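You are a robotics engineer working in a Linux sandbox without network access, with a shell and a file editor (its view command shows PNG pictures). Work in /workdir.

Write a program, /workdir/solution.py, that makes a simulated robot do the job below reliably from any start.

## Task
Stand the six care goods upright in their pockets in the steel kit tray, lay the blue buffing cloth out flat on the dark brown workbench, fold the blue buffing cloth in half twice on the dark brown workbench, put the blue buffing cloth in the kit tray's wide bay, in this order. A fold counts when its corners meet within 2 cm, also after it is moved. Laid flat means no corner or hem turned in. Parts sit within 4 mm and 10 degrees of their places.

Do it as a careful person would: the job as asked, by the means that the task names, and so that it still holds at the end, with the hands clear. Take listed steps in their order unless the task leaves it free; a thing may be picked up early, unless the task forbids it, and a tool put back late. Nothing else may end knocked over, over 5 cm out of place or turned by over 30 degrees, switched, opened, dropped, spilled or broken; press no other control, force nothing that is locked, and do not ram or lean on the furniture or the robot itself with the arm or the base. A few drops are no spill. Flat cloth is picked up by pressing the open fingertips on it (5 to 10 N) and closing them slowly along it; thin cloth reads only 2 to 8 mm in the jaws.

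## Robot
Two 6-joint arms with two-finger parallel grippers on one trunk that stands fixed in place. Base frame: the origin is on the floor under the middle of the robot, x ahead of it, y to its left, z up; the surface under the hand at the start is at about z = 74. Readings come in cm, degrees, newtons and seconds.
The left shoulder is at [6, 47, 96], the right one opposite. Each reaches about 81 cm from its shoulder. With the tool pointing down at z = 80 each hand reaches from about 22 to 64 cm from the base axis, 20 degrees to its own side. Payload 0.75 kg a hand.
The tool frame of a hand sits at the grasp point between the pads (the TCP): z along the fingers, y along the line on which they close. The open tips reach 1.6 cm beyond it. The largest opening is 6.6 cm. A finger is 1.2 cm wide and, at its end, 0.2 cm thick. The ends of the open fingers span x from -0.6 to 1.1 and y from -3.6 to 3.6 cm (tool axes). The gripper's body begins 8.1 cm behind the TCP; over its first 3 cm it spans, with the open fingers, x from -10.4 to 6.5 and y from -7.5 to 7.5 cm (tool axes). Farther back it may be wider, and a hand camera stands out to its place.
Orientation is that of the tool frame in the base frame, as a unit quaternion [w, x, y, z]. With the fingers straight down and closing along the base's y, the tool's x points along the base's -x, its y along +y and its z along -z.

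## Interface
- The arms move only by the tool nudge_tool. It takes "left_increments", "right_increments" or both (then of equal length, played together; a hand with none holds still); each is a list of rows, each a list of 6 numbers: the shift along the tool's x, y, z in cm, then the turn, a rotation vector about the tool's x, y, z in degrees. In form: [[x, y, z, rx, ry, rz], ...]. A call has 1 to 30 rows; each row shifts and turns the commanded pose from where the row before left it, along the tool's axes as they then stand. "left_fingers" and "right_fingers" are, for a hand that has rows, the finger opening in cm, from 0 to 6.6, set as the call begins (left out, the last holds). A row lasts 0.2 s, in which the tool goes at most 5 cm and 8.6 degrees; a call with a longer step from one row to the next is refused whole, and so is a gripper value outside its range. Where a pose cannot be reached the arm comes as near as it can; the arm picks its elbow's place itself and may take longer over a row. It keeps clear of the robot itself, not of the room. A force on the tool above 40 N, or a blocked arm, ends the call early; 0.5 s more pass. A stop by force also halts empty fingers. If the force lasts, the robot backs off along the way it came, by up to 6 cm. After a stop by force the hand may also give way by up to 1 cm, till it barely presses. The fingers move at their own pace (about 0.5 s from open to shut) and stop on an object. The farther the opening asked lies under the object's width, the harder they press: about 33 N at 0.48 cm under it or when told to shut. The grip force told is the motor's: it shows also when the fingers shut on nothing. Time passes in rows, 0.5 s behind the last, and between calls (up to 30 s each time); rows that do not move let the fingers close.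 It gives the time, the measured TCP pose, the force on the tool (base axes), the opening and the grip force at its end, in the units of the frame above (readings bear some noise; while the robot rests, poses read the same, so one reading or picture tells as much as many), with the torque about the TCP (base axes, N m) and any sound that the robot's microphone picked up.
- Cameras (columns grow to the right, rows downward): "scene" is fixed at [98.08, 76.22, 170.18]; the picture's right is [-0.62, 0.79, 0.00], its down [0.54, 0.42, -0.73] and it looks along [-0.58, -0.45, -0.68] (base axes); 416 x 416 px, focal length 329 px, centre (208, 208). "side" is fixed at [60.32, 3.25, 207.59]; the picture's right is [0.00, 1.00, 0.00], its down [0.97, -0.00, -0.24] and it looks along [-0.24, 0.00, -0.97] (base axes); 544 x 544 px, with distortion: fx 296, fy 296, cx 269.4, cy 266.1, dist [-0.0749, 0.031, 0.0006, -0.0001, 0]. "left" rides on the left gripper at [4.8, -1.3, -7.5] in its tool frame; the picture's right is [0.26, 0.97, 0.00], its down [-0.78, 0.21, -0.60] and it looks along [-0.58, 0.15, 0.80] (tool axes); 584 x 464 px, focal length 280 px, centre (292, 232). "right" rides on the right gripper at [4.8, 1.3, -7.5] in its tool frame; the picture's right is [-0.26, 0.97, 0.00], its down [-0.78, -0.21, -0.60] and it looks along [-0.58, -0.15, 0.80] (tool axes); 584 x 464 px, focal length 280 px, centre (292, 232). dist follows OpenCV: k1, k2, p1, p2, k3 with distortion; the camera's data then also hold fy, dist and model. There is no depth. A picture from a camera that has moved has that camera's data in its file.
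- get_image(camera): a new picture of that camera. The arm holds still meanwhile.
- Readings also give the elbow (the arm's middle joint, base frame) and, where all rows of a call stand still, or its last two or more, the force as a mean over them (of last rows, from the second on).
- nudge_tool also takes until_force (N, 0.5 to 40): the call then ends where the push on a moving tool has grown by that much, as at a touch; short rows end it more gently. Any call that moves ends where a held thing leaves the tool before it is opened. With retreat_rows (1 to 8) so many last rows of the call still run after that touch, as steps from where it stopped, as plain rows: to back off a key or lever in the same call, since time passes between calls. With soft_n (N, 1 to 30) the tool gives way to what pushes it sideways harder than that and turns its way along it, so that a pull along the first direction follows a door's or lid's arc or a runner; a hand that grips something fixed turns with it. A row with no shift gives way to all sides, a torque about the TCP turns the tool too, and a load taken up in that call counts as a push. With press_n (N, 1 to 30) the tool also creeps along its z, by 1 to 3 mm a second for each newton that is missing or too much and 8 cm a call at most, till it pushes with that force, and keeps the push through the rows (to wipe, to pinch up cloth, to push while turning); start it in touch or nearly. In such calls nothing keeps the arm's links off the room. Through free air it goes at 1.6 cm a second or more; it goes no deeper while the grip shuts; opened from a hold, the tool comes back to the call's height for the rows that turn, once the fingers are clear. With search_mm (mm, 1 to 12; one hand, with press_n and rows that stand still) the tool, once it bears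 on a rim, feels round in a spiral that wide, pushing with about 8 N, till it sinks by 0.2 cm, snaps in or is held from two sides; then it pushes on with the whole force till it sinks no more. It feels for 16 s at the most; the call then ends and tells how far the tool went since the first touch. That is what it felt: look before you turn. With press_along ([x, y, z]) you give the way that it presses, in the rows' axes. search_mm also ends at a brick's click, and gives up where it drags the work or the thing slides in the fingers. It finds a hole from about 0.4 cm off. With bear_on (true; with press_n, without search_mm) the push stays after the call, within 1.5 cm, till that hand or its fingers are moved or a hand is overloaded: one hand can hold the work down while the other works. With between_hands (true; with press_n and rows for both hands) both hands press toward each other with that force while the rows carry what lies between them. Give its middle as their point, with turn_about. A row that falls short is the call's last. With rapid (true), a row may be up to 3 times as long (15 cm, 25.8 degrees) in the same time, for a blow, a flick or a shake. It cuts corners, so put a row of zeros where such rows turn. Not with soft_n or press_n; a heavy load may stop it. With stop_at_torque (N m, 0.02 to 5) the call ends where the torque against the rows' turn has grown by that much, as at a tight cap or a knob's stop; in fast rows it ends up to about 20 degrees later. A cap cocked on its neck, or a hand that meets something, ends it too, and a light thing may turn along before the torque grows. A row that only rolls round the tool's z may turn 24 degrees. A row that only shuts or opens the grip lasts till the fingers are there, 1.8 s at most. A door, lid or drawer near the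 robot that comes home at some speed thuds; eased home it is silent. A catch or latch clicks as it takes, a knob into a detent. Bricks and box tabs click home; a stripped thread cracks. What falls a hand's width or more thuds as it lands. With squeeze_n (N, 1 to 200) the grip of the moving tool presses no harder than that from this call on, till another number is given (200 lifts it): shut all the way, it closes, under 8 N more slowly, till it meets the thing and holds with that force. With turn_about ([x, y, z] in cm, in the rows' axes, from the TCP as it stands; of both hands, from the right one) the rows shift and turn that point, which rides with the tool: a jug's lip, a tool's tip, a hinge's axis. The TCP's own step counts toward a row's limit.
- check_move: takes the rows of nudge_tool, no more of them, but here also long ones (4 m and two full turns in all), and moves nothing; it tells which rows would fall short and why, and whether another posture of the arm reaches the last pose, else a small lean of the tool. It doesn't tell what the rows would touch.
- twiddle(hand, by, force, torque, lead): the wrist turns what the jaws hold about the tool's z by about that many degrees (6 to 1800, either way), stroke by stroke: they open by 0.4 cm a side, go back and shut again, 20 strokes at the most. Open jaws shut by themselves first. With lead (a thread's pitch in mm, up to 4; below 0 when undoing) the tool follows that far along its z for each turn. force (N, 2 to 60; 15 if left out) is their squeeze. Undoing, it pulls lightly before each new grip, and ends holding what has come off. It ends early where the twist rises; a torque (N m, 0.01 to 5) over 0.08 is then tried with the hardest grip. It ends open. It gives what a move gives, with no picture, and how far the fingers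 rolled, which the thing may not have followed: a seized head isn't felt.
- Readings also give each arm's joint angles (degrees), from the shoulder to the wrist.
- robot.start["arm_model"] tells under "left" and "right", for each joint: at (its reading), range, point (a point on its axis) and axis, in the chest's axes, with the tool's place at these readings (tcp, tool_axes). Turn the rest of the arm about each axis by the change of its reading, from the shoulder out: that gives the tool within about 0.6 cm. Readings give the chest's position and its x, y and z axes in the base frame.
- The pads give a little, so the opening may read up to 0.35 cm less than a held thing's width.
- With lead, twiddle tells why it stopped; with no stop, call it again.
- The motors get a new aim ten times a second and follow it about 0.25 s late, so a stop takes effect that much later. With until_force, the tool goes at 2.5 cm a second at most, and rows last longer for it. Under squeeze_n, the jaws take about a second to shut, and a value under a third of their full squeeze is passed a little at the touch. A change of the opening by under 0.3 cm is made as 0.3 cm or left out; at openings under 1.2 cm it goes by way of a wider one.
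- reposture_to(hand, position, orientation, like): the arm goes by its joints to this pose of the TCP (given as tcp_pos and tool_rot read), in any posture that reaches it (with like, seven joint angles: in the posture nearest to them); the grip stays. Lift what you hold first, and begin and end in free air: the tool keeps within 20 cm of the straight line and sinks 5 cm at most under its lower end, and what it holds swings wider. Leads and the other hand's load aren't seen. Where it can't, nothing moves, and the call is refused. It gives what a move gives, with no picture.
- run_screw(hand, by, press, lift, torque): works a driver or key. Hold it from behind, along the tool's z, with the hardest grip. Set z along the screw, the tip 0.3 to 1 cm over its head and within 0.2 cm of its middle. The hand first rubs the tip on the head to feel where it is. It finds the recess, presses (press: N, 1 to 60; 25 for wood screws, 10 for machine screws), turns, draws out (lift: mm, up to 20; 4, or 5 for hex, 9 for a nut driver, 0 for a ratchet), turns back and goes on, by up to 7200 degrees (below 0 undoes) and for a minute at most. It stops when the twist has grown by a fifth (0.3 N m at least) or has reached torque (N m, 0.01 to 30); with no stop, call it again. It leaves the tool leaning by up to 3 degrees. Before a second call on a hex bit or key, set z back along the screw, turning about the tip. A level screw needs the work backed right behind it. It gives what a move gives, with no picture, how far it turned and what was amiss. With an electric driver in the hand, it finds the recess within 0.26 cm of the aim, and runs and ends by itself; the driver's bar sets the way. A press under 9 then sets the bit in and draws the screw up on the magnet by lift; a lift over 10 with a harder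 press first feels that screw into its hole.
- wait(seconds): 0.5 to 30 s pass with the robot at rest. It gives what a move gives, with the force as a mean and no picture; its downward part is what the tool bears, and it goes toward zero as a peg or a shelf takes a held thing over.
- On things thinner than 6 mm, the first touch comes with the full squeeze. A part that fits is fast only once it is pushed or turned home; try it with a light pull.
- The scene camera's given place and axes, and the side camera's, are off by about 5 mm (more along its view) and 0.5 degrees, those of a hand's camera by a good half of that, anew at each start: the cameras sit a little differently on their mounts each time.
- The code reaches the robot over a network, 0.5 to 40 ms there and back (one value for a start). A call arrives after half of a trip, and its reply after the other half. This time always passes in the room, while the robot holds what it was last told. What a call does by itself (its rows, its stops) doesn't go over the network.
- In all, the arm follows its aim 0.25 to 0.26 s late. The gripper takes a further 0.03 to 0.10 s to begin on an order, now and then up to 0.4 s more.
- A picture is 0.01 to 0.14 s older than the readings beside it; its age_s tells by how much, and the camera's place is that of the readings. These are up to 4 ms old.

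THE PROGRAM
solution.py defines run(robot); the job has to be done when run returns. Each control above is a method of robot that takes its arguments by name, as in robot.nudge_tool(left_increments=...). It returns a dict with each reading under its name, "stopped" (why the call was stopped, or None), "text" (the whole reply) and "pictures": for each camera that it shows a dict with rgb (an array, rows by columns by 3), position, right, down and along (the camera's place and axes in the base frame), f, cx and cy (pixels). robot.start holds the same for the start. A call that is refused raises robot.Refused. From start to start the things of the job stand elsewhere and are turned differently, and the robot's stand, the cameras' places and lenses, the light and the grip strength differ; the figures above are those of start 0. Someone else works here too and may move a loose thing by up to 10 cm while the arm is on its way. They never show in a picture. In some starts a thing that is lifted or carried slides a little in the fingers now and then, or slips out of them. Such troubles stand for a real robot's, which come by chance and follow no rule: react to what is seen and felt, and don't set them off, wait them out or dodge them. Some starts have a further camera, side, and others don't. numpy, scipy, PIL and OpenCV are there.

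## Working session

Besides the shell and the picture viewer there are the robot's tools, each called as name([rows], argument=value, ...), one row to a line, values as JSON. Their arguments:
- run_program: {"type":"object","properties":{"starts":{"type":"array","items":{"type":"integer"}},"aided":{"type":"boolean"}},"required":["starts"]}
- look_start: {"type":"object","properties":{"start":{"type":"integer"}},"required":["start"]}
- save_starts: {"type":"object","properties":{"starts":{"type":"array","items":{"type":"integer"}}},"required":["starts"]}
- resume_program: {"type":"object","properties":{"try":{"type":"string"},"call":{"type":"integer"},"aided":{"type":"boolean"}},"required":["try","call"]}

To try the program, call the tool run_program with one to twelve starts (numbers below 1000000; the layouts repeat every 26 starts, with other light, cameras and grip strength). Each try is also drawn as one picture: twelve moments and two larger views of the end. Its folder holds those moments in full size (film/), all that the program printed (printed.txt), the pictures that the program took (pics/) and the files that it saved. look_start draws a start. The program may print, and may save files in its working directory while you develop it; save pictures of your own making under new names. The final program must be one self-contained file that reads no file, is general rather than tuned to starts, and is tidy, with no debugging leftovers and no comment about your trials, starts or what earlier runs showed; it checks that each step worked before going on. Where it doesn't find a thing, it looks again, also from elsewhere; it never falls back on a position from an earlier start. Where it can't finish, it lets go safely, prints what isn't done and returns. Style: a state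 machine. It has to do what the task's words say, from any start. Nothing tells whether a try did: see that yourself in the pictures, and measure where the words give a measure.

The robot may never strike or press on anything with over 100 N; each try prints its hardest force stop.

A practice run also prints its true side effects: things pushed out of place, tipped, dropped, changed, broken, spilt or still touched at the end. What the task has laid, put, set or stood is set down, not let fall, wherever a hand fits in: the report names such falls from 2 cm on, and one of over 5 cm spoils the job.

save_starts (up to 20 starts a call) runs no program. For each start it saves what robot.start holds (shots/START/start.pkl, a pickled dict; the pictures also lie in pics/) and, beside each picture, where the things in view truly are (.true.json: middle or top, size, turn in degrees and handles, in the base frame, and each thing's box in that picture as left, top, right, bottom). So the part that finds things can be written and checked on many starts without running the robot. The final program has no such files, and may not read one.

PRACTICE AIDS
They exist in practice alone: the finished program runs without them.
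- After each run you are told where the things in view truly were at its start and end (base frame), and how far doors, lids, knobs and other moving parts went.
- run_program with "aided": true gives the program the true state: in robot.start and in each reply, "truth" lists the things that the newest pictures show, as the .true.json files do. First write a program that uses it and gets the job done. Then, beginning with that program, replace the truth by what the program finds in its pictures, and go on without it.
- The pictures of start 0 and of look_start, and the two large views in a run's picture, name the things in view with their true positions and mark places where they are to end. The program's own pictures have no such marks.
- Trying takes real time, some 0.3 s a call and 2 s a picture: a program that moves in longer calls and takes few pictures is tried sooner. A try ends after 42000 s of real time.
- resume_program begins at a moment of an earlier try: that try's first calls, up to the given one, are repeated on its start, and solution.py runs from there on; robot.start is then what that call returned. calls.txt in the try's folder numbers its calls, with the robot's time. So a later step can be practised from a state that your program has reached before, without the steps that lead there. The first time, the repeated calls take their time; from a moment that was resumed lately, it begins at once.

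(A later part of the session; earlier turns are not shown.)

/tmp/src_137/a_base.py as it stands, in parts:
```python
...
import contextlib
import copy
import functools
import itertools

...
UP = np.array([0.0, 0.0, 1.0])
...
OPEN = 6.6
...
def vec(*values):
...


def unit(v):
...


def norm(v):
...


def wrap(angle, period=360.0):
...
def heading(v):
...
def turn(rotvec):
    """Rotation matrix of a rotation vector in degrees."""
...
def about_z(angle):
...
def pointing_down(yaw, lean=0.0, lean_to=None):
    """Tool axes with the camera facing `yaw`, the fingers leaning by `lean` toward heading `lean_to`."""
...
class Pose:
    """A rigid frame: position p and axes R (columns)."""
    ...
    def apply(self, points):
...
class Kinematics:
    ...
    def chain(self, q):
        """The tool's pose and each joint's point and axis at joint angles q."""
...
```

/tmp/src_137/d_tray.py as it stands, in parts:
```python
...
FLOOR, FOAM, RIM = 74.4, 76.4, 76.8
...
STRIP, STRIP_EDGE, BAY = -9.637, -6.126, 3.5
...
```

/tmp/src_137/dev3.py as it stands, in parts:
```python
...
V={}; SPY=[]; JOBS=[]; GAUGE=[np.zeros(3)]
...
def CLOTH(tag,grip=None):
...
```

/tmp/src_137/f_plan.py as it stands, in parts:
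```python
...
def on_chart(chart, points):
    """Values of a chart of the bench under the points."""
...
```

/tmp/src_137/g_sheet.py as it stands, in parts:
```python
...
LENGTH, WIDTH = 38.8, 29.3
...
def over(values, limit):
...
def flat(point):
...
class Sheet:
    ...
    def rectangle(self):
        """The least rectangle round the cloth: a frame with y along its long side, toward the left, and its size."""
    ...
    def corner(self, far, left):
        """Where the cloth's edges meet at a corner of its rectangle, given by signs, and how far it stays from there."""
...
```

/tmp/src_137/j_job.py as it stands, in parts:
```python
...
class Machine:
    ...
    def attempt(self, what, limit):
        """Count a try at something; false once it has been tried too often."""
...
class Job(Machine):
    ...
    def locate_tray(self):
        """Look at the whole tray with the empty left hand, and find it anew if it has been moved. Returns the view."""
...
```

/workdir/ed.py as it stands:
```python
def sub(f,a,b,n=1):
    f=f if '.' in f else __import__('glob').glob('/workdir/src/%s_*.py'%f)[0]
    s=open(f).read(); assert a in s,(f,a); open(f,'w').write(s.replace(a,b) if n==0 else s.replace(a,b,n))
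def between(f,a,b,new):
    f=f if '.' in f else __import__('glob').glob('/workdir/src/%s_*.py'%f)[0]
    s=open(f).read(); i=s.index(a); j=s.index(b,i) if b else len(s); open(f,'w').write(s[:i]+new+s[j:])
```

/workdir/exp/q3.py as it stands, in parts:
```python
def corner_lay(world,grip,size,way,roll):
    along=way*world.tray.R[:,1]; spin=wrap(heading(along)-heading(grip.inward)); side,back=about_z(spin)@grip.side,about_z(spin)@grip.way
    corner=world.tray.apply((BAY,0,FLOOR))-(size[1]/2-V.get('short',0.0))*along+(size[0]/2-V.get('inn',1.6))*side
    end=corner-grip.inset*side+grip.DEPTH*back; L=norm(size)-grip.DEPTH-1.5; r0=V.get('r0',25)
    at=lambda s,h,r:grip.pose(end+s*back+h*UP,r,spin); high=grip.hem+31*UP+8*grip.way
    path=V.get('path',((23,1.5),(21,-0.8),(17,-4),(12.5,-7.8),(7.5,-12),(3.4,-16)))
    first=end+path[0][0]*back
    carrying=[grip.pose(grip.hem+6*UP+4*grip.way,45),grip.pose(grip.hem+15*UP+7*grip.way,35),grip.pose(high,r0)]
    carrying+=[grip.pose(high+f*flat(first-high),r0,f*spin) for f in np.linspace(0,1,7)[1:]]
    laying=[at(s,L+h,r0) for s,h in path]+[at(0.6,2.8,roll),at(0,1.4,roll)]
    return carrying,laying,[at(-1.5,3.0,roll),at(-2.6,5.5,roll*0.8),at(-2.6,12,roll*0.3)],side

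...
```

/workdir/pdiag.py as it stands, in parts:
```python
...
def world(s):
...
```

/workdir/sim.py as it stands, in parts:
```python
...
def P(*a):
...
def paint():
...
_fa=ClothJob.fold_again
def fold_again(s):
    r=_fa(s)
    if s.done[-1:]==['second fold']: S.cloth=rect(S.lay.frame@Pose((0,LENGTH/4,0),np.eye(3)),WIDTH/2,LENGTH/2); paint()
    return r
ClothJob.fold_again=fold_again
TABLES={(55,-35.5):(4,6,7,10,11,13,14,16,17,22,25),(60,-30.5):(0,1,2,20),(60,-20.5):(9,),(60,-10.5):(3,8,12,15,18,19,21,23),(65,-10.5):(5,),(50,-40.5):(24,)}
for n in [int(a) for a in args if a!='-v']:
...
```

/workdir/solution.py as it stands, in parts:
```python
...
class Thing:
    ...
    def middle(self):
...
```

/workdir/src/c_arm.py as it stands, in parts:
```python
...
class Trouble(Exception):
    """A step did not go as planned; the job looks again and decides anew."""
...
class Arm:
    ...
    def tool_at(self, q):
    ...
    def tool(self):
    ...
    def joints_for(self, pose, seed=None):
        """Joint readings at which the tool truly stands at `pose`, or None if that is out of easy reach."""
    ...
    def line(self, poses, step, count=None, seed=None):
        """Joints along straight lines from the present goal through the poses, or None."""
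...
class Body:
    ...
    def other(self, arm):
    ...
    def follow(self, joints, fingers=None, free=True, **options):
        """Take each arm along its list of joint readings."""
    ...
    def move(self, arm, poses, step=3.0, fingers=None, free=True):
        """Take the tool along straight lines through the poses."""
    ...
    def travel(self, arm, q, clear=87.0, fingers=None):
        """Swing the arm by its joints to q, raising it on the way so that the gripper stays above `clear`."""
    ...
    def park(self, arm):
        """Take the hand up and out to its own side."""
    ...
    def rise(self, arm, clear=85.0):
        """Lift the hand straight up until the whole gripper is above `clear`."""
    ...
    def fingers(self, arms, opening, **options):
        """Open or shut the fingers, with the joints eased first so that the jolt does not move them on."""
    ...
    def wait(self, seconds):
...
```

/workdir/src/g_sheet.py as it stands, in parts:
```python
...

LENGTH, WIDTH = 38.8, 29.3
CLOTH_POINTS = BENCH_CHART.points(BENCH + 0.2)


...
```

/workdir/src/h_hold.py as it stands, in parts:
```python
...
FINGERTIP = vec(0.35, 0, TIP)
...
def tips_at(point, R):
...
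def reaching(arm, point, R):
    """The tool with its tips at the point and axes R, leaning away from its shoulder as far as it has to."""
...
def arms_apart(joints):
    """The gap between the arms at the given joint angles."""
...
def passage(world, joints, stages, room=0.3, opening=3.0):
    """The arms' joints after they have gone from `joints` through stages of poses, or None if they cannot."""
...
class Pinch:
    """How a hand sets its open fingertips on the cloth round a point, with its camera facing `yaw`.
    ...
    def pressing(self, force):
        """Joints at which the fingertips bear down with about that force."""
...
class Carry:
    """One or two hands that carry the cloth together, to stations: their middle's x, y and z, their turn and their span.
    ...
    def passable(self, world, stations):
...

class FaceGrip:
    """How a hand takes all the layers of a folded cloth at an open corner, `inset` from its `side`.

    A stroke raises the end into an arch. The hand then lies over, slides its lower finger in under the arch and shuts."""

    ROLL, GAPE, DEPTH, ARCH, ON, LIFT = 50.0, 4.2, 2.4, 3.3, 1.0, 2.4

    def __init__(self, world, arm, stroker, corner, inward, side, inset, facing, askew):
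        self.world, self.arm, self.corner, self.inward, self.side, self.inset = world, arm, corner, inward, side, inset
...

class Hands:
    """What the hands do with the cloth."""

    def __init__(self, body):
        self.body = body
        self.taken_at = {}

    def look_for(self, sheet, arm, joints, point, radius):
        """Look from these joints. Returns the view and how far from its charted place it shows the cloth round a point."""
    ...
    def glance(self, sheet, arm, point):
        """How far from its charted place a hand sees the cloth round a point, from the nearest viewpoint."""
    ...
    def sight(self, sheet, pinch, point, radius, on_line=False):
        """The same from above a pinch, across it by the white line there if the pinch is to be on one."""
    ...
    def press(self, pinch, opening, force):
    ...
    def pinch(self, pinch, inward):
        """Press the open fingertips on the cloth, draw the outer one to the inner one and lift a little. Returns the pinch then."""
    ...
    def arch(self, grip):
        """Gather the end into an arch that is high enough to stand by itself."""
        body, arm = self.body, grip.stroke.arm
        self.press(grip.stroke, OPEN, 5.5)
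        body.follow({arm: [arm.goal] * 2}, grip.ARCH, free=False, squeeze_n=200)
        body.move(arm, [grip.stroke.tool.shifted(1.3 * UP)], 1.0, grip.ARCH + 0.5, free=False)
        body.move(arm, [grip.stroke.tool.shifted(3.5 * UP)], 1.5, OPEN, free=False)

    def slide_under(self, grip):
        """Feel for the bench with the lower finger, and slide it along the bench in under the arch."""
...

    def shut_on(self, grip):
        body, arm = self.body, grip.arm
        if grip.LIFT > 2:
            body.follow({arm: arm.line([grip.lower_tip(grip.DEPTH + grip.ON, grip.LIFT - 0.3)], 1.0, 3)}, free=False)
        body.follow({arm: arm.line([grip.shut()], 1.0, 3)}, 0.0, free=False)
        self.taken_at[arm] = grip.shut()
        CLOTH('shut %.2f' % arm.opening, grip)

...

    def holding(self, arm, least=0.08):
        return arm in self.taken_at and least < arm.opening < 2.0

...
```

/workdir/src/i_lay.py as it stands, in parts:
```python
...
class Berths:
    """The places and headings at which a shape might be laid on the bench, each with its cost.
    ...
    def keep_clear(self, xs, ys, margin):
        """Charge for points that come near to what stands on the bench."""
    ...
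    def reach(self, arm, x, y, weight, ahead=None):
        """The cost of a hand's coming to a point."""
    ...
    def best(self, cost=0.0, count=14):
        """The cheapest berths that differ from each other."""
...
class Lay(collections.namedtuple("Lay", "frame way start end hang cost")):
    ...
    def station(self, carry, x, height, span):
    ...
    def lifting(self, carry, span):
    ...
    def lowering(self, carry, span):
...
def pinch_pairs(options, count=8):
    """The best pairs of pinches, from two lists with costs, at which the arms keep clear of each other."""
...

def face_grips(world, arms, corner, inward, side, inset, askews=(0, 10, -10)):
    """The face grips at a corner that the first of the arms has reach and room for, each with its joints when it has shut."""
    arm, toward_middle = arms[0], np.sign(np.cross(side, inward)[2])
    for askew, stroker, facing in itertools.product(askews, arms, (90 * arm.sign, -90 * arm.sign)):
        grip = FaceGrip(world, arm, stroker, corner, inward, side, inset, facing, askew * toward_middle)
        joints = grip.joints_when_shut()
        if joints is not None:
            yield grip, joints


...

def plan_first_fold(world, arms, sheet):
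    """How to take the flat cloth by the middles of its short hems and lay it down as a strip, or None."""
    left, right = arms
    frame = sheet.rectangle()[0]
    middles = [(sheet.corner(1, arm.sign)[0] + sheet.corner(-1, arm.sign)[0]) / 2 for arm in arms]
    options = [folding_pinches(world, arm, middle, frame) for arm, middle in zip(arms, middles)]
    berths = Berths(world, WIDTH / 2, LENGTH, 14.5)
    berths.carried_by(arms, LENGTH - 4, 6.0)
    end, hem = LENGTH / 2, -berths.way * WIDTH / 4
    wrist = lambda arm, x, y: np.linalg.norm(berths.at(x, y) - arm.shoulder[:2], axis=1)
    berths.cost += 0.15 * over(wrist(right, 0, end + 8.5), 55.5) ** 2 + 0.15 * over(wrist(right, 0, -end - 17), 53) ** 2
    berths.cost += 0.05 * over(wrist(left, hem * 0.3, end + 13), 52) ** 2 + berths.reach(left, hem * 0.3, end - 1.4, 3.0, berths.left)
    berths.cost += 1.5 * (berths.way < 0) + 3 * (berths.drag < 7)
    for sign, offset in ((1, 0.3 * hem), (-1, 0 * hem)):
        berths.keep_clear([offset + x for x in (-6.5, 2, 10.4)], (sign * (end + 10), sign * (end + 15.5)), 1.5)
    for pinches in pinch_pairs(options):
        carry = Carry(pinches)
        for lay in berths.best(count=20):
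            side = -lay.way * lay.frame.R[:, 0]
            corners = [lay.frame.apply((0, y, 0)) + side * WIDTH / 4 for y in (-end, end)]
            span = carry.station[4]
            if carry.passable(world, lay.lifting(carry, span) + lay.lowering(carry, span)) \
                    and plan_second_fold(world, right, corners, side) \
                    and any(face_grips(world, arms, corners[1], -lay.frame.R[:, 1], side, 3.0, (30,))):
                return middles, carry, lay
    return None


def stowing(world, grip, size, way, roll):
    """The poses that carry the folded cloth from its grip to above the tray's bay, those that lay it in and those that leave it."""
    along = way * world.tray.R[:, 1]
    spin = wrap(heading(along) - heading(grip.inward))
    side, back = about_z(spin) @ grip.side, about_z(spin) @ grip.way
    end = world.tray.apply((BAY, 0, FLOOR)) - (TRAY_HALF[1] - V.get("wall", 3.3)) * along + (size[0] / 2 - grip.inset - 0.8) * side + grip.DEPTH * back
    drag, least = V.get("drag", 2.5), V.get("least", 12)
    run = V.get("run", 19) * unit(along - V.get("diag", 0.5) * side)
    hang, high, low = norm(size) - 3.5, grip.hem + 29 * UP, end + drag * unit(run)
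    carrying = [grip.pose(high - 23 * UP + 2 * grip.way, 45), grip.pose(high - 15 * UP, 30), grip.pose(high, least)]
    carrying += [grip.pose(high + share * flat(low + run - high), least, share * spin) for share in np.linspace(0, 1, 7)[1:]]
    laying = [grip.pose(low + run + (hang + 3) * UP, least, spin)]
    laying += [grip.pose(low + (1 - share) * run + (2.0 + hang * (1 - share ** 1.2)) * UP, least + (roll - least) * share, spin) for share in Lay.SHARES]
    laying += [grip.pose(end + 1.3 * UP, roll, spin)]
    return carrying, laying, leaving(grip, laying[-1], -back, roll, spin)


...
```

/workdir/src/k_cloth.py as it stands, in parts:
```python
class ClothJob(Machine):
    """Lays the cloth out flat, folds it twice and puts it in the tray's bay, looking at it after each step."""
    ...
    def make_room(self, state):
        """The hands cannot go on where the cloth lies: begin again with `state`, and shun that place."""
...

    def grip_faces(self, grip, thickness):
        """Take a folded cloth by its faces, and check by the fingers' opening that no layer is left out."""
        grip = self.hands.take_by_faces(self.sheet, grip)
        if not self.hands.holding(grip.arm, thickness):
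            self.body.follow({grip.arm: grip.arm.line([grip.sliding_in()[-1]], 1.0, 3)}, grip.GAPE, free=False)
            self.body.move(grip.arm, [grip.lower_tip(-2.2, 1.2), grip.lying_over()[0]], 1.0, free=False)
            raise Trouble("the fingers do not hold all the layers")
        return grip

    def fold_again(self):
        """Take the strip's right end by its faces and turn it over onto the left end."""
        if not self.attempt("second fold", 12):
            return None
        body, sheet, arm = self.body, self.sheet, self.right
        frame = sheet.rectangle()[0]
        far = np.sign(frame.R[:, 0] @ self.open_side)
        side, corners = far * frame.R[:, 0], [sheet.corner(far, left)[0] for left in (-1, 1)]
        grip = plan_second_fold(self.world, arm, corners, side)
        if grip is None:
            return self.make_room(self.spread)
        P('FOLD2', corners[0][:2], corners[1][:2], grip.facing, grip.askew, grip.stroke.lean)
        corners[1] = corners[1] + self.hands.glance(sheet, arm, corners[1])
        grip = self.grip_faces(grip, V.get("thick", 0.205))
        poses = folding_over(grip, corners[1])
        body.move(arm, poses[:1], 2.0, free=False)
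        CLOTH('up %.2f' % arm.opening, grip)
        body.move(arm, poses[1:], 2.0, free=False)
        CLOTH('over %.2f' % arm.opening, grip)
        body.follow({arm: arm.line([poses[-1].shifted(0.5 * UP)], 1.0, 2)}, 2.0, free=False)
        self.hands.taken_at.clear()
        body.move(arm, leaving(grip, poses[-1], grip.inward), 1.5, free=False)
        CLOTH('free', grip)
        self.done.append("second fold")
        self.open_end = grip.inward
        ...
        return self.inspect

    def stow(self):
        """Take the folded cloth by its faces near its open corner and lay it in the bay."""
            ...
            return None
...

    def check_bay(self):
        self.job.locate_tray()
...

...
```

```bash
cd /workdir && sed -n 95,350p src/c_arm.py
```

```text
    def tool_at(self, q):
        return self.base_fault(self.errors) @ self.model.forward(q + self.errors[:6]) @ self.last_link()

    @property
    def tool(self):
        return self.tool_at(self.q)

    def joints_for(self, pose, seed=None):
        """Joint readings at which the tool truly stands at `pose`, or None if that is out of easy reach."""
        plain = self.base_fault(self.errors).inverse() @ pose @ self.last_link().inverse()
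        q = self.model.solve(plain, (self.goal if seed is None else seed) + self.errors[:6])
        if q is None:
            return None
        q = q - self.errors[:6]
        low, high = self.model.limits.T + np.outer((1, -1), self.JOINT_MARGIN)
        easy = (q > low).all() and (q < high).all() and q[2] > 18 and q[4] > 8 and abs(q[3]) < 110 + 1.5 * np.clip(q[4] - 15, 0, 17)
        return q if easy else None

    def viewpoints(self, point, distances, clear=85.0):
        """Joints at which the camera looks at a point from behind the fingers, the nearest and steepest first."""
        outward = heading(point - self.shoulder)
        for distance, yaw, lean in itertools.product(distances, (0, -50, 50, -100, 100), (0, 12, 24, -15)):
            R = pointing_down(outward + yaw, lean)
            tool = Pose(point - R @ self.mount.apply(distance * unit((0, -0.28, 1))), R)
            q = self.joints_for(tool, np.zeros(6))
            if q is not None and tool.apply(GRIPPER)[:, 2].min() > clear and tool.p[0] > 22:
                yield q

    # sag and friction

    def loads(self, q):
        """Rough gravity torque on each joint."""
        tool, points, axes = self.model.chain(q)
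        masses = ((0.8, (points[1] + points[2]) / 2, 1), (0.6, (points[2] + points[4]) / 2, 2),
                  (0.9, points[4] + (tool.p - points[4]) * 0.42 - tool.R[:, 0], 5))
        torque = np.zeros(6)
        for mass, centre, last in masses:
            lever = np.cross(centre - points[:last + 1], UP)
            torque[:last + 1] -= 0.0981 * mass * (lever * axes[:last + 1]).sum(1)
        return torque

    def aim_for(self, q, drift):
        """Joint command that brings the joints to q, when they last moved the way of `drift` (-1 to 1)."""
        return q - self.give[:, 0] * self.loads(q) + self.give[:, 1] * drift

    def learn_give(self, moved):
        """Refine sag and friction from where the joints came to rest in free air."""
        loads = self.loads(self.q)
        for i in np.flatnonzero(moved & (np.abs(self.drift) > 0.95)):
            feature = vec(loads[i], -self.drift[i])
            doubt = self.give_doubt[i]
            gain = doubt @ feature / (feature @ doubt @ feature + 0.25 ** 2)
            self.give[i] += gain * np.clip(self.q[i] - self.aim[i] - self.give[i] @ feature, -0.8, 0.8)
            self.give_doubt[i] = doubt - np.outer(gain, feature @ doubt)

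    def row_to(self, aim):
        """The row that takes the command to the joint aim."""
        pose = self.model.forward(aim)
        step = self.command.inverse() @ pose
        self.command, self.aim = pose, aim
        return [float(v) for v in (*step.p, *turn_of(step.R))]

    def rows_along(self, joints):
        rows = []
        for q in joints:
            self.drift = np.clip(self.drift + (q - self.goal) / 0.15, -1, 1)
            self.goal = q
            rows.append(self.row_to(self.aim_for(q, self.drift)))
        return rows

    def line(self, poses, step, count=None, seed=None):
        """Joints along straight lines from the present goal through the poses, or None."""
        q = self.goal if seed is None else seed
        here, joints = self.tool_at(q), []
        for pose in poses:
            pieces = count or self.pieces(here, pose, step)
            for share in np.arange(1, pieces + 1) / pieces:
                q, before = self.joints_for(here.toward(pose, share), q), q
                if q is None or np.abs(q - before).max() > 40:
                    return None
                joints.append(q)
            here = pose
        return joints

    @staticmethod
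    def pieces(here, there, step):
        twist = here.twist_to(there)
        return max(1, int(np.ceil(max(norm(twist[:3]) / step, norm(twist[3:]) / min(7.0, 3.5 * step)))))

    def sweep(self, q, seed=None):
        """Joints along a straight line in joint space, in steps that a row allows."""
        start = self.goal if seed is None else seed
        probes = [self.model.forward(start + (q - start) * share) for share in np.linspace(0, 1, 7)]
        count = 6 * max(norm(a.twist_to(b)[:3]) / 3.8 for a, b in zip(probes, probes[1:]))
        count = int(np.ceil(max(count, 6 * max(norm(a.twist_to(b)[3:]) / 7 for a, b in zip(probes, probes[1:])), 1)))
        return [start + (q - start) * share for share in np.arange(1, count + 1) / count]


class Body:
    """The robot: moves of one or both arms, grips and pictures."""

    def __init__(self, robot):
        self.robot = robot
        self.left, self.right = Arm("left", robot.start), Arm("right", robot.start)
        self.arms = (self.left, self.right)
        self.fixed_cameras = [name for name in ("side", "scene") if name in robot.start["pictures"]]
        self.bench_tints = {}

    def other(self, arm):
        return self.right if arm is self.left else self.left

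    def note(self, reply):
        for arm in self.arms:
            arm.note(reply)

    def synchronise(self, arm, lift=0.0):
        """Make the command a known pose again, close to where the arm stands."""
        for rise in (lift, lift + 1.5, lift + 4.0):
            q = arm.model.inverse(arm.read.shifted(rise * UP), arm.q)
            if q is None:
                continue
            aim = arm.aim_for(q, np.zeros(6))
            pose = arm.model.forward(aim)
            like = np.insert(aim, 2, 0.0).tolist()
            try:
                self.note(self.robot.reposture_to(hand=arm.side, position=pose.p.tolist(),
                                                  orientation=to_quaternion(pose.R), like=like))
            except self.robot.Refused:
                continue
            arm.command, arm.aim, arm.goal, arm.drift = pose, aim, q, np.zeros(6)
            return
        arm.goal, arm.drift = arm.q.copy(), np.zeros(6)
        arm.aim = arm.aim_for(arm.q, arm.drift)
        arm.command = arm.model.forward(arm.aim)

    def send(self, rows, fingers=None, **options):
        """Play rows, given for each arm, together; raises Slip if a call ends early."""
        length = max(len(own) for own in rows.values())
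        for first in range(0, length, 30):
            call = dict(options)
            for arm, own in rows.items():
                call[arm.side + "_increments"] = (own + [[0.0] * 6] * (length - len(own)))[first:first + 30]
                if fingers is not None:
                    call[arm.side + "_fingers"] = float(fingers)
            try:
                reply = self.robot.nudge_tool(**call)
                self.note(reply)
                stopped = reply["stopped"] or next((key for key in reply if "out of reach" in key), None)
            except self.robot.Refused as refusal:
                stopped = str(refusal)
            if stopped:
                for arm in rows:
                    self.synchronise(arm, 0.5)
                raise Slip(stopped)

    def follow(self, joints, fingers=None, free=True, **options):
        """Take each arm along its list of joint readings."""
        before = {arm: arm.q for arm in joints}
        self.send({arm: arm.rows_along(path) for arm, path in joints.items()}, fingers, **options)
        if free:
            for arm in joints:
                arm.learn_give(np.abs(arm.q - before[arm]) > 1.5)

    def move(self, arm, poses, step=3.0, fingers=None, free=True):
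        """Take the tool along straight lines through the poses."""
        joints = arm.line(poses, step)
        if joints is None:
            raise Trouble("the %s hand cannot go there" % arm.side)
        self.follow({arm: joints}, fingers, free)

    def move_both(self, poses, step=3.0, fingers=None, free=True):
        """Take several tools along straight lines through their poses, in step with each other."""
        joints = {arm: [arm.goal] for arm in poses}
        for stage in zip(*poses.values()):
            count = max(arm.pieces(arm.tool_at(joints[arm][-1]), pose, step) for arm, pose in zip(poses, stage))
            for arm, pose in zip(poses, stage):
                part = arm.line([pose], step, count, joints[arm][-1])
                if part is None:
                    raise Trouble("the %s hand cannot go there" % arm.side)
                joints[arm] += part
        self.follow({arm: path[1:] for arm, path in joints.items()}, fingers, free)

    def travel(self, arm, q, clear=87.0, fingers=None):
        """Swing the arm by its joints to q, raising it on the way so that the gripper stays above `clear`."""
        lowest = lambda joints: arm.tool_at(joints).apply(GRIPPER)[:, 2].min()
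        clear = min(clear, lowest(arm.goal) - 0.3, lowest(q) - 0.3)
        for raised in (0, 6, 12, 18, 26, 36):
            middle = (arm.goal + q) / 2 - vec(0, raised, 0, 0, 0, 0)
            path = arm.sweep(middle) + arm.sweep(q, middle) if raised else arm.sweep(q)
            if min(lowest(joints) for joints in path) >= clear:
                break
        self.follow({arm: path}, fingers)

    def park(self, arm):
        """Take the hand up and out to its own side."""
        pose = Pose(vec(24, 66 * arm.sign, 106), pointing_down(45 * arm.sign))
        if norm(arm.tool.p - pose.p) > 5:
            self.rise(arm)
            self.travel(arm, arm.joints_for(pose, np.zeros(6)))

    def rise(self, arm, clear=85.0):
        """Lift the hand straight up until the whole gripper is above `clear`."""
        tool = arm.tool_at(arm.goal)
        lacking = clear - tool.apply(GRIPPER)[:, 2].min()
        if lacking > 0.5:
            joints = arm.line([tool.shifted(lacking * UP)], 2.5) or arm.sweep(arm.goal - vec(0, lacking * 1.2, 0, 0, 0, 0))
            self.follow({arm: joints}, free=False)

    def settle(self, arms, tolerance, tries=4):
        """Work against friction until each tool is within `tolerance` of its goal."""
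        for _ in range(tries):
            rows = {}
            for arm in arms:
                miss = arm.goal - arm.q
                if norm(arm.tool.apply([0, 0, 3]) - arm.tool_at(arm.goal).apply([0, 0, 3])) > tolerance:
                    turned = (np.abs(miss) > 0.12) & (miss * arm.drift < 0)
                    wanted = np.where(turned, np.sign(miss), arm.drift)
                    aim = arm.aim + np.clip(miss, -3, 3) * 0.9 + 0.6 * arm.give[:, 1] * (wanted - arm.drift)
                    arm.drift = wanted
                    rows[arm] = [arm.row_to(aim)]
            if not rows:
                return
            self.send(rows)

    def fingers(self, arms, opening, **options):
        """Open or shut the fingers, with the joints eased first so that the jolt does not move them on."""
        for arm in arms:
            arm.drift = np.zeros(6)
        self.send({arm: [arm.row_to(arm.aim_for(arm.goal, arm.drift))] for arm in arms})
        self.set_fingers(arms, opening, **options)

    def set_fingers(self, arms, opening, **options):
        self.send({arm: [[0.0] * 6] for arm in arms}, opening, **options)

    def wait(self, seconds):
        self.note(self.robot.wait(seconds=seconds))

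    def picture(self, camera):
        view = View(self.robot.get_image(camera=camera)["pictures"][camera])
        tints = self.bench_tints.setdefault(camera, [])
        if len(tints) < 12:
            tints += [tint for tint in [view.measure_bench()] if tint is not None]
        if tints:
            view.bench_tint = np.median(tints, axis=0)
        return view

    def look(self, arm):
        """A picture from a hand's camera at its calibrated pose, with the fingers masked."""
        view = self.picture(arm.side)
        view.q = arm.q.copy()
        view.pose = arm.camera_at(arm.q)[0]
        tool = arm.tool
        for side in (-1, 1):
            view.hide(tool.apply(finger_points(side, arm.opening)), 18 if arm.mount is arm.given_mount else 6)
        return view
```

```bash
cd /workdir && head -20 src/a_base.py && python3 - <<'E'
from ed import *
between('h','class FaceGrip:','class Hands:','''@dataclasses.dataclass
class FaceGrip:
    """How a hand takes all the layers of a folded cloth near an open corner, `inset` from its `side` and `depth` inside its hem.

    A stroke raises the end into an arch. The hand then lies over, slides its lower finger in under the arch and shuts."""

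    world: World
    arm: Arm
    stroker: Arm
    corner: np.ndarray
    inward: np.ndarray
    side: np.ndarray
    inset: float
    depth: float
    facing: float
    askew: float

    ROLL, GAPE, ARCH = 60.0, 6.0, 3.3

    def __post_init__(self):
        self.hem = self.corner - self.inset * self.side
        self.way = about_z(self.askew * np.cross(self.side, self.inward)[2]) @ self.inward
        self.level, self.axis = pointing_down(heading(self.way) + self.facing), np.cross(self.way, UP)

    @functools.cached_property
    def stroke(self):
        deep = (1.4 + OPEN / 2 * abs(self.way @ self.side)) / (self.way @ self.inward)
        return Pinch(self.world, self.stroker, self.hem + deep * self.way, heading(self.way) + 180 * (self.stroker is not self.arm), 20.0)

    def shifted(self, shift):
        return dataclasses.replace(self, corner=self.corner + shift)

    def at_corner(self):
        """The grip to which the finger slides along the hem, so that the layers cannot part at the corner as they hang."""
        askew = np.radians(25)
        return dataclasses.replace(self, inset=V.get('wing', 2.3) - self.depth * np.tan(askew), depth=self.depth / np.cos(askew), askew=np.degrees(askew))

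    def pose(self, point, roll, spin=0.0):
        """The tool with its tips at a point, lying over by `roll` and turned about the vertical by `spin`."""
        return reaching(self.arm, point, about_z(spin) @ turn(roll * self.axis) @ self.level)

    def lower_tip(self, depth, height):
        """The open tool lying over with its lower fingertip so far inside the hem and above the bench."""
        R = turn(self.ROLL * self.axis) @ self.level
        return Pose(self.hem + depth * self.way + height * UP - R @ (FINGERTIP - vec(0, np.sign(R[2, 1]) * self.GAPE / 2, 0)), R)

    def tip_of(self, tool):
        """How far inside the hem and above the bench the open tool's lower fingertip is."""
        tip = tool.apply(FINGERTIP - vec(0, np.sign(tool.R[2, 1]) * self.GAPE / 2, 0)) - self.hem
        return vec(tip @ self.way, tip[2])

    def lying_over(self):
        return [self.pose(self.hem - 3 * self.way + 5 * UP, 0.5 * self.ROLL), self.lower_tip(-2.2, 1.5), self.lower_tip(-1.6, 0.5)]

    def shut(self):
        return tips_at(self.hem + self.depth * self.way + 1.1 * UP, turn(48 * self.axis) @ self.level)

    def joints_when_in(self):
        """The joints with the finger under the arch, or None if the hand does not reach or fit on the way there."""
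        if not np.isfinite(self.stroke.cost):
            WHY['stroke ' + self.arm.side] += 1
            return None
        poses = [*self.lying_over(), self.lower_tip(-1.1, -0.1), self.lower_tip(self.depth, 0.5)]
        joints = self.arm.joints_for(poses[0], np.zeros(6))
        return None if joints is None else passage(self.world, {self.arm: joints}, [[pose] for pose in poses], 1.0)


''')
sub('h','''        body, arm = self.body, grip.stroke.arm
        self.press(grip.stroke''','''        body, arm = self.body, grip.stroker
        self.press(grip.stroke''')
sub('h','grip.DEPTH','grip.depth',0)
between('h','    def shut_on(','    def holding(','''    def get_under(self, sheet, grip):
        """Bring the lower finger under a folded cloth's end, each hand after a look of its own. Returns the grip as it then is."""
        body, arm, stroker = self.body, grip.arm, grip.stroker
        own = None if stroker is arm else self.glance(sheet, arm, grip.corner)
        body.park(body.other(stroker))
        stroked = grip.shifted(self.sight(sheet, grip.stroke, grip.corner, 6.0))
        self.arch(stroked)
        grip = stroked if own is None else grip.shifted(own)
        if own is not None:
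            body.park(stroker)
            body.travel(arm, arm.joints_for(grip.lying_over()[0].shifted(5 * UP), np.zeros(6)), 86)
        body.move(arm, grip.lying_over(), 2.5, grip.GAPE)
        self.slide_under(grip)
        return grip

    def set_down_on(self, pinch):
        """Come over a pinch and bear lightly on the cloth there with the open fingertips."""
        self.body.rise(pinch.arm)
        self.body.travel(pinch.arm, pinch.arm.joints_for(pinch.tool.shifted(7 * UP), pinch.joints), 79, OPEN)
        self.press(pinch, OPEN, 4)

    def shut_on(self, grip, thickness):
        """Shut the fingers. If they hold less than that thickness, a layer is left out: they open again and withdraw."""
        body, arm = self.body, grip.arm
        body.follow({arm: arm.line([grip.shut()], 1.0, 3)}, 0.0, free=False)
        self.taken_at[arm] = grip.shut()
        CLOTH('shut %.2f' % arm.opening, grip)
        if not self.holding(arm, thickness):
            body.follow({arm: arm.line([grip.lower_tip(grip.depth - 0.5, 0.6)], 1.0, 3)}, grip.GAPE, free=False)
            body.move(arm, [grip.lower_tip(-2.2, 1.2), grip.lying_over()[0]], 1.0, free=False)
            raise Trouble("the fingers do not hold all the layers")

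    def lay_down(self, arm, laying, leaving):
        """Take the cloth through the poses, open the fingers and withdraw."""
        self.body.move(arm, laying, 2.0, free=False)
        if not self.holding(arm):
            raise Trouble("the cloth has left the fingers")
        self.body.follow({arm: arm.line([laying[-1].shifted(0.45 * UP)], 1.0, 2)}, 2.2, free=False)
        self.taken_at.clear()
        self.body.move(arm, leaving, 1.5, free=False)

''')
between('i','def face_grips(','def plan_first_fold(','''def face_grips(world, arms, corner, inward, side, inset, depth, askews):
    """The face grips at a corner that the first of the arms has reach and room for, each with its joints when it is in."""
    arm = arms[0]
    for askew, stroker, facing in itertools.product(askews, arms, (90 * arm.sign, -90 * arm.sign)):
        grip = FaceGrip(world, arm, stroker, corner, inward, side, inset, depth, facing, askew)
        joints = grip.joints_when_in()
        if joints is not None:
            yield grip, joints


def folding_over(grip, corner):
    """The poses that roll a strip's gripped end over and draw it onto the corner at the other end, and those that leave it.

    The hand stays so low that the cloth to either side of it stands up instead of flopping over."""
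    along = unit(corner - grip.corner)
    side = unit(grip.side - along * (grip.side @ along))
    half = norm(corner - grip.corner) / 2
    crease, run = corner - grip.inset * side - half * along, half - grip.depth + V.get("over", 0.2)
    stations = ((-0.9, 3.6, 38), (-0.76, 5.2, 5), (-0.46, 5.5, -25), (0, 5.0, -22), (0.44, 4.7, -22), (0.82, 3.7, -22), (0.97, 2.6, -27), (1, 1.2, -40))
    beyond = crease + (run + 3.3) * along
    return ([grip.pose(crease + share * run * along + height * UP, roll) for share, height, roll in stations],
            [grip.pose(beyond + 2.8 * UP, -28), grip.pose(beyond + 10 * UP, -10)])


def plan_second_fold(world, arm, corners, side):
    """The grip with which the right hand folds a strip from one open corner onto the other, or None."""
    for grip, joints in face_grips(world, [arm], corners[0], unit(corners[1] - corners[0]), side, 7.6, V.get("depth2", 1.7), (0, 10, -10)):
        if passage(world, joints, [[pose] for pose in itertools.chain([grip.shut()], *folding_over(grip, corners[1]))]):
            return grip
    return None


''')
sub('i','''    for pinches in pinch_pairs(options):
        carry = Carry(pinches)
        for lay in berths.best(count=20):
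            side = -lay.way * lay.frame.R[:, 0]
            corners = [lay.frame.apply((0, y, 0)) + side * WIDTH / 4 for y in (-end, end)]
            span = carry.station[4]
            if carry.passable(world, lay.lifting(carry, span) + lay.lowering(carry, span)) \\
                    and plan_second_fold(world, right, corners, side) \\
                    and any(face_grips(world, arms, corners[1], -lay.frame.R[:, 1], side, 3.0, (30,))):
                return middles, carry, lay
    return None
''','''    for plan_on, pinches in itertools.product((plan_stowing_cloth, plan_dragging), pinch_pairs(options, 2)):
        carry = Carry(pinches)
        for lay in berths.best(count=20):
            side = -lay.way * lay.frame.R[:, 0]
            corners = [lay.frame.apply((0, y, 0)) + side * WIDTH / 4 for y in (-end, end)]
            span = carry.station[4]
            if carry.passable(world, lay.lifting(carry, span) + lay.lowering(carry, span)) \\
                    and plan_second_fold(world, right, corners, side) \\
                    and plan_on(world, arms, corners[1], -lay.frame.R[:, 1], side):
                return middles, carry, lay
    return None
''')
between('i','def stowing(',None,'''def stowing(grip, way, roll):
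    """The poses that carry the folded cloth from its corner grip to the tray's bay, those that lay it in and those that leave it.

    It hangs along its diagonal, and is laid along that: the far corner lands first and trails."""
    tray = grip.world.tray
    spin = wrap(heading(way * tray.R[:, 1]) - heading(grip.inward))
    inward, side, back = (about_z(spin) @ own for own in (grip.inward, grip.side, grip.way))
    end = tray.apply((BAY, 0, FLOOR)) - V.get('end', 9.4) * inward + (V.get('wide', 6.9) - grip.inset) * side + grip.depth * back
    at = lambda behind, height, lean: grip.pose(end + behind * back + height * UP, lean, spin)
    high = grip.hem + 33 * UP + 8 * grip.way
    carrying = [grip.pose(grip.hem + 6 * UP + 4 * grip.way, 45), grip.pose(grip.hem + 15 * UP + 7 * grip.way, 35)]
    carrying += [grip.pose(high + share * flat(end + 23 * back - high), 25, share * spin) for share in np.linspace(0, 1, 7)]
    laying = [at(*station, 25) for station in ((23, 22.5), (21, 20.2), (17, 17), (12.5, 13.2), (7.5, 9), (3.4, 5))]
    return carrying, laying + [at(0.6, 2.8, roll), at(0, 1.4, roll)], [at(-1.5, 3, roll), at(-2.6, 5.5, 0.8 * roll), at(-2.6, 12, 0.3 * roll)]


def pinning(grip, arm, joints):
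    """The pinch with which the other hand holds the folded cloth down, clear of the hand that has those joints; or None."""
    for inside, yaw in itertools.product((13.5, 15.5), (0, 60, -60)):
        pin = Pinch(grip.world, arm, grip.corner + inside * grip.inward - 7.5 * grip.side, heading(grip.inward) + yaw)
        if np.isfinite(pin.cost) and min(arms_apart({**own, arm: pin.joints}) for own in joints) > 2.5:
            return pin
    WHY['pin'] += 1
    return None


def plan_stowing_cloth(world, arms, corner, inward, side):
    """The left hand's grip on the folded cloth, the right hand's pin, and the cloth's way and the hand's roll in the bay; or None."""
    for grip, entered in face_grips(world, arms, corner, inward, side, 6.0, V.get('depth4', 2.9), (0,)):
        held = grip.at_corner()
        slid = passage(world, entered, [[held.lower_tip(held.depth, 1.1)]], 1.0)
        shut = slid and passage(world, slid, [[held.shut()]], 1.0)
        pin = shut and pinning(grip, arms[1], (entered, slid, shut))
        ways = sorted((1, -1), key=lambda way: -way * world.tray.R[:, 1] @ inward)
        for roll, way in itertools.product((30, 22, 14), ways if pin else ()):
            if passage(world, shut, [[pose] for pose in itertools.chain(*stowing(held, way, roll))], 0.1, 1.4):
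                return grip, pin, way, roll
    return None


def plan_dragging(world, arms, corner, inward, side):
    """How a hand, bearing on the folded cloth's middle, slides it to where it can be taken: the pinches on the way, or None."""
    arm_of = lambda along, across: along * QUARTER[1] / 2 * inward + across * QUARTER[0] / 2 * side
    middle, (left, right) = corner + arm_of(1, -1), arms
    berths = Berths(world, *QUARTER, 0.0)
    turns = wrap(berths.yaw - 90 - heading(inward))
    wrist = np.linalg.norm(berths.at(0, QUARTER[1] / 2 + 14) - left.shoulder[:2], axis=1)
    berths.keep_clear((-9, 0, 9), QUARTER[1] / 2 + vec(10, 15.5), 2.0)
    cost = 0.1 * over(wrist, 50) ** 2 + 0.1 * over(30, wrist) ** 2 + berths.reach(right, 0, -3, 6.0) + 1e3 * (berths.way < 0)
    for lay in berths.best(cost + np.hypot(berths.x - middle[0], berths.y - middle[1]) / 10 + np.abs(turns) / 60, 20):
        shift, spin = lay.frame.p - middle, wrap(heading(-lay.frame.R[:, 1]) - heading(inward))
        shares = np.linspace(0, 1, int(max(norm(shift), abs(spin) / 6)) + 3)
        swept = [middle + share * shift + about_z(share * spin) @ arm_of(*signs) for share in shares for signs in itertools.product((-1, 0, 1), repeat=2)]
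        room = on_chart(world.room, np.array(swept))
        if room.min() >= min(room[:9].min(), 1.0) - 0.4 \\
                and plan_stowing_cloth(world, arms, lay.frame.p + about_z(spin) @ (corner - middle), about_z(spin) @ inward, about_z(spin) @ side):
            for arm, yaw in itertools.product((right, left), heading(inward) + vec(0, 180, 90, -90)):
                pinches = [Pinch(world, arm, middle + share * shift, yaw + share * spin) for share in shares]
                if all(pinch.joints is not None for pinch in pinches) and np.isfinite(pinches[0].cost) \\
                        and np.abs(np.diff([pinch.joints for pinch in pinches], axis=0)).max() < 8:
                    return pinches
    return None
''')
sub('g','LENGTH, WIDTH = 38.8, 29.3\n','LENGTH, WIDTH = 38.8, 29.3\nQUARTER = vec(15.5, 20.5)\n')
between('k','    def grip_faces(','    def fold_again(','')
between('k','''        grip = self.grip_faces(grip, V''','''        CLOTH('free', grip)''','''        grip = self.hands.get_under(sheet, grip)
        self.hands.shut_on(grip, V.get("thick", 0.1))
        self.hands.lay_down(arm, *folding_over(grip, corners[1]))
''')
between('k','    def stow(self):','    def check_bay(','''    def open_corner(self):
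        """The folded cloth's open corner, the direction from its open end inward, and that toward its open side."""
        frame = self.sheet.rectangle()[0]
        far, left = np.sign(frame.R[:, 0] @ self.open_side), np.sign(frame.R[:, 1] @ self.open_end)
        return self.sheet.corner(far, left)[0], -left * frame.R[:, 1], far * frame.R[:, 0]

    def stow(self):
        """Take the folded cloth by its faces at its open corner, while the other hand pins it, and lay it in the bay."""
        if not self.attempt("stow", 10):
            return None
        body, hands, arm = self.body, self.hands, self.left
        self.job.locate_tray()
        plan = plan_stowing_cloth(self.world, self.arms, *self.open_corner())
        if plan is None:
            return self.drag
        grip, pin, *placing = plan
        P('STOW', grip.corner[:2], grip.facing, grip.stroker.side, grip.stroke.lean, 'pin', pin.lean, 'way', placing, 'chi', np.cross(grip.side, grip.inward)[2])
        grip = hands.get_under(self.sheet, grip).at_corner()
        height = grip.tip_of(arm.tool_at(arm.goal))[1]
        hands.set_down_on(pin)
        body.move(arm, [grip.lower_tip(grip.depth, height)], 0.6, free=False)
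        hands.shut_on(grip, 0.335)
        body.move(pin.arm, [pin.tool.shifted(3 * UP), pin.tool.shifted(10 * UP + 4 * grip.inward)], 2.0, free=False)
        body.park(pin.arm)
        carrying, laying, leaving = stowing(grip, *placing)
        body.move(arm, carrying, 2.5, free=False)
        body.wait(1.0)
        P('  opening', arm.opening)
        CLOTH('hang')
        hands.lay_down(arm, laying, leaving)
        self.done.append("bay")
        return self.check_bay

    def drag(self):
        """Slide the folded cloth over the bench to where the hands have room to take it."""
        pinches = plan_dragging(self.world, self.arms, *self.open_corner())
        if pinches is None:
            return self.make_room(self.pull)
        first, last = pinches[0], pinches[-1]
        P('DRAG', first.arm.side, first.point[:2], last.point[:2], round(last.yaw - first.yaw))
        self.body.park(self.body.other(first.arm))
        self.hands.set_down_on(first)
        self.body.follow({first.arm: [pinch.pressing(4) for pinch in pinches]}, free=False)
        self.body.move(first.arm, [last.tool.shifted(2 * UP), last.tool.shifted(8 * UP)], 1.5, free=False)
        spin = about_z(last.yaw - first.yaw)
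        self.open_side, self.open_end = spin @ self.open_side, spin @ self.open_end
        self.expected = last.point + (self.expected - first.point) @ spin.T
        return self.inspect

''')
sub('a','import copy\n','import copy\nimport dataclasses\n')
sub('sim.py',"TABLES={","""_dr=ClothJob.drag
def drag(s):
    e0=s.expected.mean(0); o=s.open_end.copy(); r=_dr(s)
    if r==s.inspect: S.cloth=s.expected.mean(0)+(S.cloth-e0)@about_z(heading(s.open_end)-heading(o)).T; paint()
    return r
ClothJob.drag=drag
TABLES={""")
sub('sim.py',"'STOW',","'STOW','DRAG',")
E
cat allsim.sh; python3 -u sim.py 9 3 2>&1 | cut -c1-200
```

```text
import collections
import contextlib
import copy
import functools
import itertools

import cv2
import numpy as np
from scipy import ndimage, optimize, spatial
from scipy.spatial.transform import Rotation

UP = np.array([0.0, 0.0, 1.0])
BENCH = 74.0
TIP = 1.6
OPEN = 6.6


# ---------------------------------------------------------------- geometry

def vec(*values):
#!/bin/bash
(timeout 560 python3 -u sim.py 0 1 2 3 4 5 6 7 8 9 10 11 12 > /tmp/s1.txt 2>&1 & timeout 560 python3 -u sim.py 13 14 15 16 17 18 19 20 21 22 23 24 25 > /tmp/s2.txt 2>&1; wait)
cat /tmp/s1.txt /tmp/s2.txt | sed 's/array//g; s/  */ /g' | grep -E "${1:-^==|END|ARMS|Error}" | sed "s/'//g; s/flat, first fold, second fold, bay/ALL/; s/table.*//" | tr '\n' ' ' | sed 's/== layout/\n/g' | cut -c1-${2:-170}
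== layout 9 tray [37.7 30.6] -90 table [ 60.  -20.5]
PULL [array([30.4 ,  4.17, 74.  ])] left [56.5  8. ] 54 -1 spin 73 cost 5.1
  why {'joints left': 2}
 plan [69.8 26. ] [44.2 -8.8] [(array([66.8 , 22.25]), -36, 25.0), (array([45.95, -5.05]), -14, 11.0)] lay [ 41.5 -10. ] 0 1 hang 22.0 cost 1.3
  why {'room right bin': 1}
 plan [30.   -3.22] [ 53.14 -33.6 ] [(array([33.75, -4.97]), 240, 9.0), (array([ 50.64, -29.85]), 37, 0.0)] lay [41.5 -5.5] 0 -1 hang 26.0 cost 1.8
 plan [56.17 13.8 ] [ 56.2  -24.57] [(array([55.17, 10.3 ]), 0, 15.0), (array([ 55.2 , -21.07]), 0, 10.0)] lay [41.5 -5.5] 0 1 hang 26.0 cost 3.0
FOLD1 [(array([41.5, 12. ]), -90, 0.0), (array([ 41.5, -22.8]), 90, 0.0)] lay [ 35.5 -23.5] 0 -1 cost 6.1
FOLD2 [ 42.8 -42.8] [42.8 -4. ] -90 0 0.0
END ['flat', 'first fold', 'second fold'] {'spread': 4, 'pull': 1, 'first fold': 1, 'second fold': 1} calls 173 sim 333 cpu 10
== layout 3 tray [41.6 50.3] 177 table [ 60.  -10.5]
PULL [array([31.68,  4.2 , 74.  ])] left [38.5 14. ] 90 1 spin -127 cost 1.3
 plan [38.6 34.8] [38.6 -8.4] [(array([38.6 , 30.55]), 0, 0.0), (array([38.6 , -3.65]), 0, 0.0)] lay [46.   3.5] -6 1 hang 22.0 cost 0.6
 plan [60.14 26.  ] [33.8  -1.95] [(array([57.14, 22.5 ]), -43, 0.0), (array([37.8 , -0.95]), 114, 0.0)] lay [41.5  0.5] 0 -1 hang 26.0 cost 1.7
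 plan [56.2 19.8] [ 56.2 -18.6] [(array([55.2, 16.3]), 0, 3.0), (array([ 55.2, -15.1]), 180, 7.0)] lay [41.5  0.5] 0 1 hang 26.0 cost 2.8
FOLD1 [(array([41.5, 18. ]), -90, 0.0), (array([ 41.5, -16.8]), 90, 0.0)] lay [ 35.5 -20.5] 6 -1 cost 10.5
  why {'room left plate': 1, 'room right rags': 13, 'joints right': 3, 'room right plate': 2, 'room left t': 2, 'joints left': 2}
FOLD2 [ 44.87 -39.07] [40.83 -0.37] -90 -10 0.0
  why {'room right rags': 2, 'joints right': 2}
END ['flat', 'first fold', 'second fold'] {'spread': 4, 'pull': 1, 'first fold': 1, 'second fold': 1} calls 175 sim 342 cpu 12
```

```bash
cd /workdir && echo "goods=0,gate=0,once=1,real=900" > opts.txt; ./allsim.sh '^==|END|ARMS|Error|DRAG|TROUBLE|STOW' 330
```

```text
 0 tray [37.7 28.3] -89  STOW [42.21 -4.91] 90 left 15.0 pin 0.0 way [-1, 30] chi -1.0 END [ALL] {spread: 4, pull: 1, first fold: 1, second fold: 1, stow: 1} calls 197 sim 382 cpu 11 
 1 tray [37.1 32. ] -91  STOW [42.21 -4.91] 90 left 15.0 pin 0.0 way [-1, 30] chi -1.0 END [ALL] {spread: 4, pull: 1, first fold: 1, second fold: 1, stow: 1} calls 198 sim 384 cpu 11 
 2 tray [40. 24.1] -180  STOW [42.21 -4.91] 90 left 15.0 pin 0.0 way [1, 14] chi -1.0 END [ALL] {spread: 4, pull: 1, first fold: 1, second fold: 1, stow: 1} calls 198 sim 373 cpu 11 
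 3 tray [41.6 50.3] 177  STOW [40.82 -0.36] 90 left 1.0 pin 0.0 way [1, 14] chi -0.9999999999999999 END [ALL] {spread: 4, pull: 1, first fold: 1, second fold: 1, stow: 1} calls 201 sim 403 cpu 13 
 4 tray [36.5 26.9] 171  STOW [40.83 -4.93] 90 left 12.0 pin 0.0 way [1, 14] chi -1.0 END [ALL] {spread: 4, pull: 1, first fold: 1, second fold: 1, stow: 1} calls 197 sim 374 cpu 13 
 5 tray [43.8 53. ] -93  TROUBLE cramped [46. 0.6 74. ] TROUBLE cramped [46. -7. 74.] END [] {spread: 6, pull: 1, first fold: 2} calls 163 sim 316 cpu 46 
 6 tray [32.5 26. ] -88  STOW [40.83 -4.93] 90 left 12.0 pin 0.0 way [-1, 30] chi -1.0 END [ALL] {spread: 4, pull: 1, first fold: 1, second fold: 1, stow: 1} calls 195 sim 367 cpu 12 
 7 tray [35. 27.9] -92  STOW [40.83 -4.93] 90 left 12.0 pin 0.0 way [-1, 30] chi -1.0 END [ALL] {spread: 4, pull: 1, first fold: 1, second fold: 1, stow: 1} calls 198 sim 392 cpu 20 
 8 tray [37.6 47.5] -89  STOW [40.82 -0.36] 90 left 1.0 pin 0.0 way [-1, 30] chi -0.9999999999999999 END [ALL] {spread: 4, pull: 1, first fold: 1, second fold: 1, stow: 1} calls 203 sim 408 cpu 12 
 9 tray [37.7 30.6] -90  STOW [42.8 -4. ] 90 left 12.0 pin 0.0 way [-1, 30] chi -1.0 TROUBLE stow the left hand cannot go there STOW [42.8 -4. ] 90 left 12.0 pin 0.0 way [-1, 30] chi -1.0 TROUBLE stow the left hand cannot go there STOW [42.8 -4. ] 90 left 12.0 pin 0.0 way [-1, 30] chi -1.0 TROUBLE stow the left hand cannot go th
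 10 tray [33.7 24.3] -86  STOW [40.83 -6.35] 90 left 16.0 pin 0.0 way [-1, 30] chi -1.0 END [ALL] {spread: 4, pull: 1, first fold: 1, second fold: 1, stow: 1} calls 195 sim 364 cpu 11 
 11 tray [35.2 26.6] 89  STOW [40.83 -4.93] 90 left 12.0 pin 0.0 way [1, 14] chi -1.0 END [ALL] {spread: 4, pull: 1, first fold: 1, second fold: 1, stow: 1} calls 195 sim 383 cpu 14 
 12 tray [42.7 53.8] 178  STOW [40.82 -0.36] 90 left 1.0 pin 0.0 way [1, 14] chi -0.9999999999999999 END [ALL] {spread: 4, pull: 1, first fold: 1, second fold: 1, stow: 1} calls 203 sim 412 cpu 13 
 13 tray [32.7 28.5] -92  STOW [40.83 -4.93] 90 left 12.0 pin 0.0 way [-1, 30] chi -1.0 END [ALL] {spread: 4, pull: 1, first fold: 1, second fold: 1, stow: 1} calls 203 sim 384 cpu 12 
 14 tray [35.7 24.8] 74  TROUBLE cramped [ 42.96 -14.52 74. ] TROUBLE cramped [ 42.96 -14.52 74. ] END [] {spread: 6, pull: 2} calls 143 sim 262 cpu 12 
 15 tray [37.5 45.7] -100  STOW [40.82 -0.36] 90 left 1.0 pin 0.0 way [-1, 30] chi -0.9999999999999999 END [ALL] {spread: 4, pull: 1, first fold: 1, second fold: 1, stow: 1} calls 200 sim 400 cpu 12 
 16 tray [34.8 27.7] -94  STOW [40.83 -4.93] 90 left 12.0 pin 0.0 way [-1, 30] chi -1.0 END [ALL] {spread: 4, pull: 1, first fold: 1, second fold: 1, stow: 1} calls 196 sim 380 cpu 19 
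 17 tray [36.3 13.6] 91  TROUBLE cramped [ 38.4 -25. 74. ] TROUBLE cramped [ 38.4 -25. 74. ] TROUBLE cramped [ 38.4 -25. 74. ] TROUBLE cramped [ 38.4 -25. 74. ] END [] {spread: 6, pull: 2} calls 141 sim 263 cpu 26 
 18 tray [40.3 40.8] -86  STOW [40.82 -0.36] 90 left 1.0 pin 0.0 way [-1, 30] chi -0.9999999999999999 END [ALL] {spread: 4, pull: 1, first fold: 1, second fold: 1, stow: 1} calls 201 sim 383 cpu 13 
 19 tray [40.2 51.8] -93  STOW [40.82 -0.36] 90 left 1.0 pin 0.0 way [-1, 30] chi -0.9999999999999999 END [ALL] {spread: 4, pull: 1, first fold: 1, second fold: 1, stow: 1} calls 201 sim 411 cpu 12 
 20 tray [38. 33.4] -90  STOW [42.21 -4.91] 90 left 15.0 pin 0.0 way [-1, 30] chi -1.0 END [ALL] {spread: 4, pull: 1, first fold: 1, second fold: 1, stow: 1} calls 202 sim 393 cpu 11 
 21 tray [37.5 46.2] -92  STOW [40.82 -0.36] 90 left 1.0 pin 0.0 way [-1, 30] chi -0.9999999999999999 END [ALL] {spread: 4, pull: 1, first fold: 1, second fold: 1, stow: 1} calls 203 sim 410 cpu 12 
 22 tray [32.8 28.1] -94  STOW [40.83 -4.93] 90 left 12.0 pin 0.0 way [-1, 30] chi -1.0 END [ALL] {spread: 4, pull: 1, first fold: 1, second fold: 1, stow: 1} calls 203 sim 385 cpu 11 
 23 tray [39.5 43.4] -89  STOW [40.82 -0.36] 90 left 1.0 pin 0.0 way [-1, 30] chi -0.9999999999999999 END [ALL] {spread: 4, pull: 1, first fold: 1, second fold: 1, stow: 1} calls 197 sim 375 cpu 13 
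 24 tray [32.7 21.2] 94  TROUBLE cramped [ 41.58 -12.99 74. ] TROUBLE cramped [ 41.58 -12.99 74. ] TROUBLE cramped [59.66 7.01 74. ] END [] {spread: 6, pull: 3} calls 143 sim 289 cpu 47 
 25 tray [34.7 22.7] 7  STOW [40.83 -6.35] 90 left 16.0 pin 0.0 way [-1, 30] chi -1.0 END [ALL] {spread: 4, pull: 1, first fold: 1, second fold: 1, stow: 1} calls 199 sim 379 cpu 12 
```

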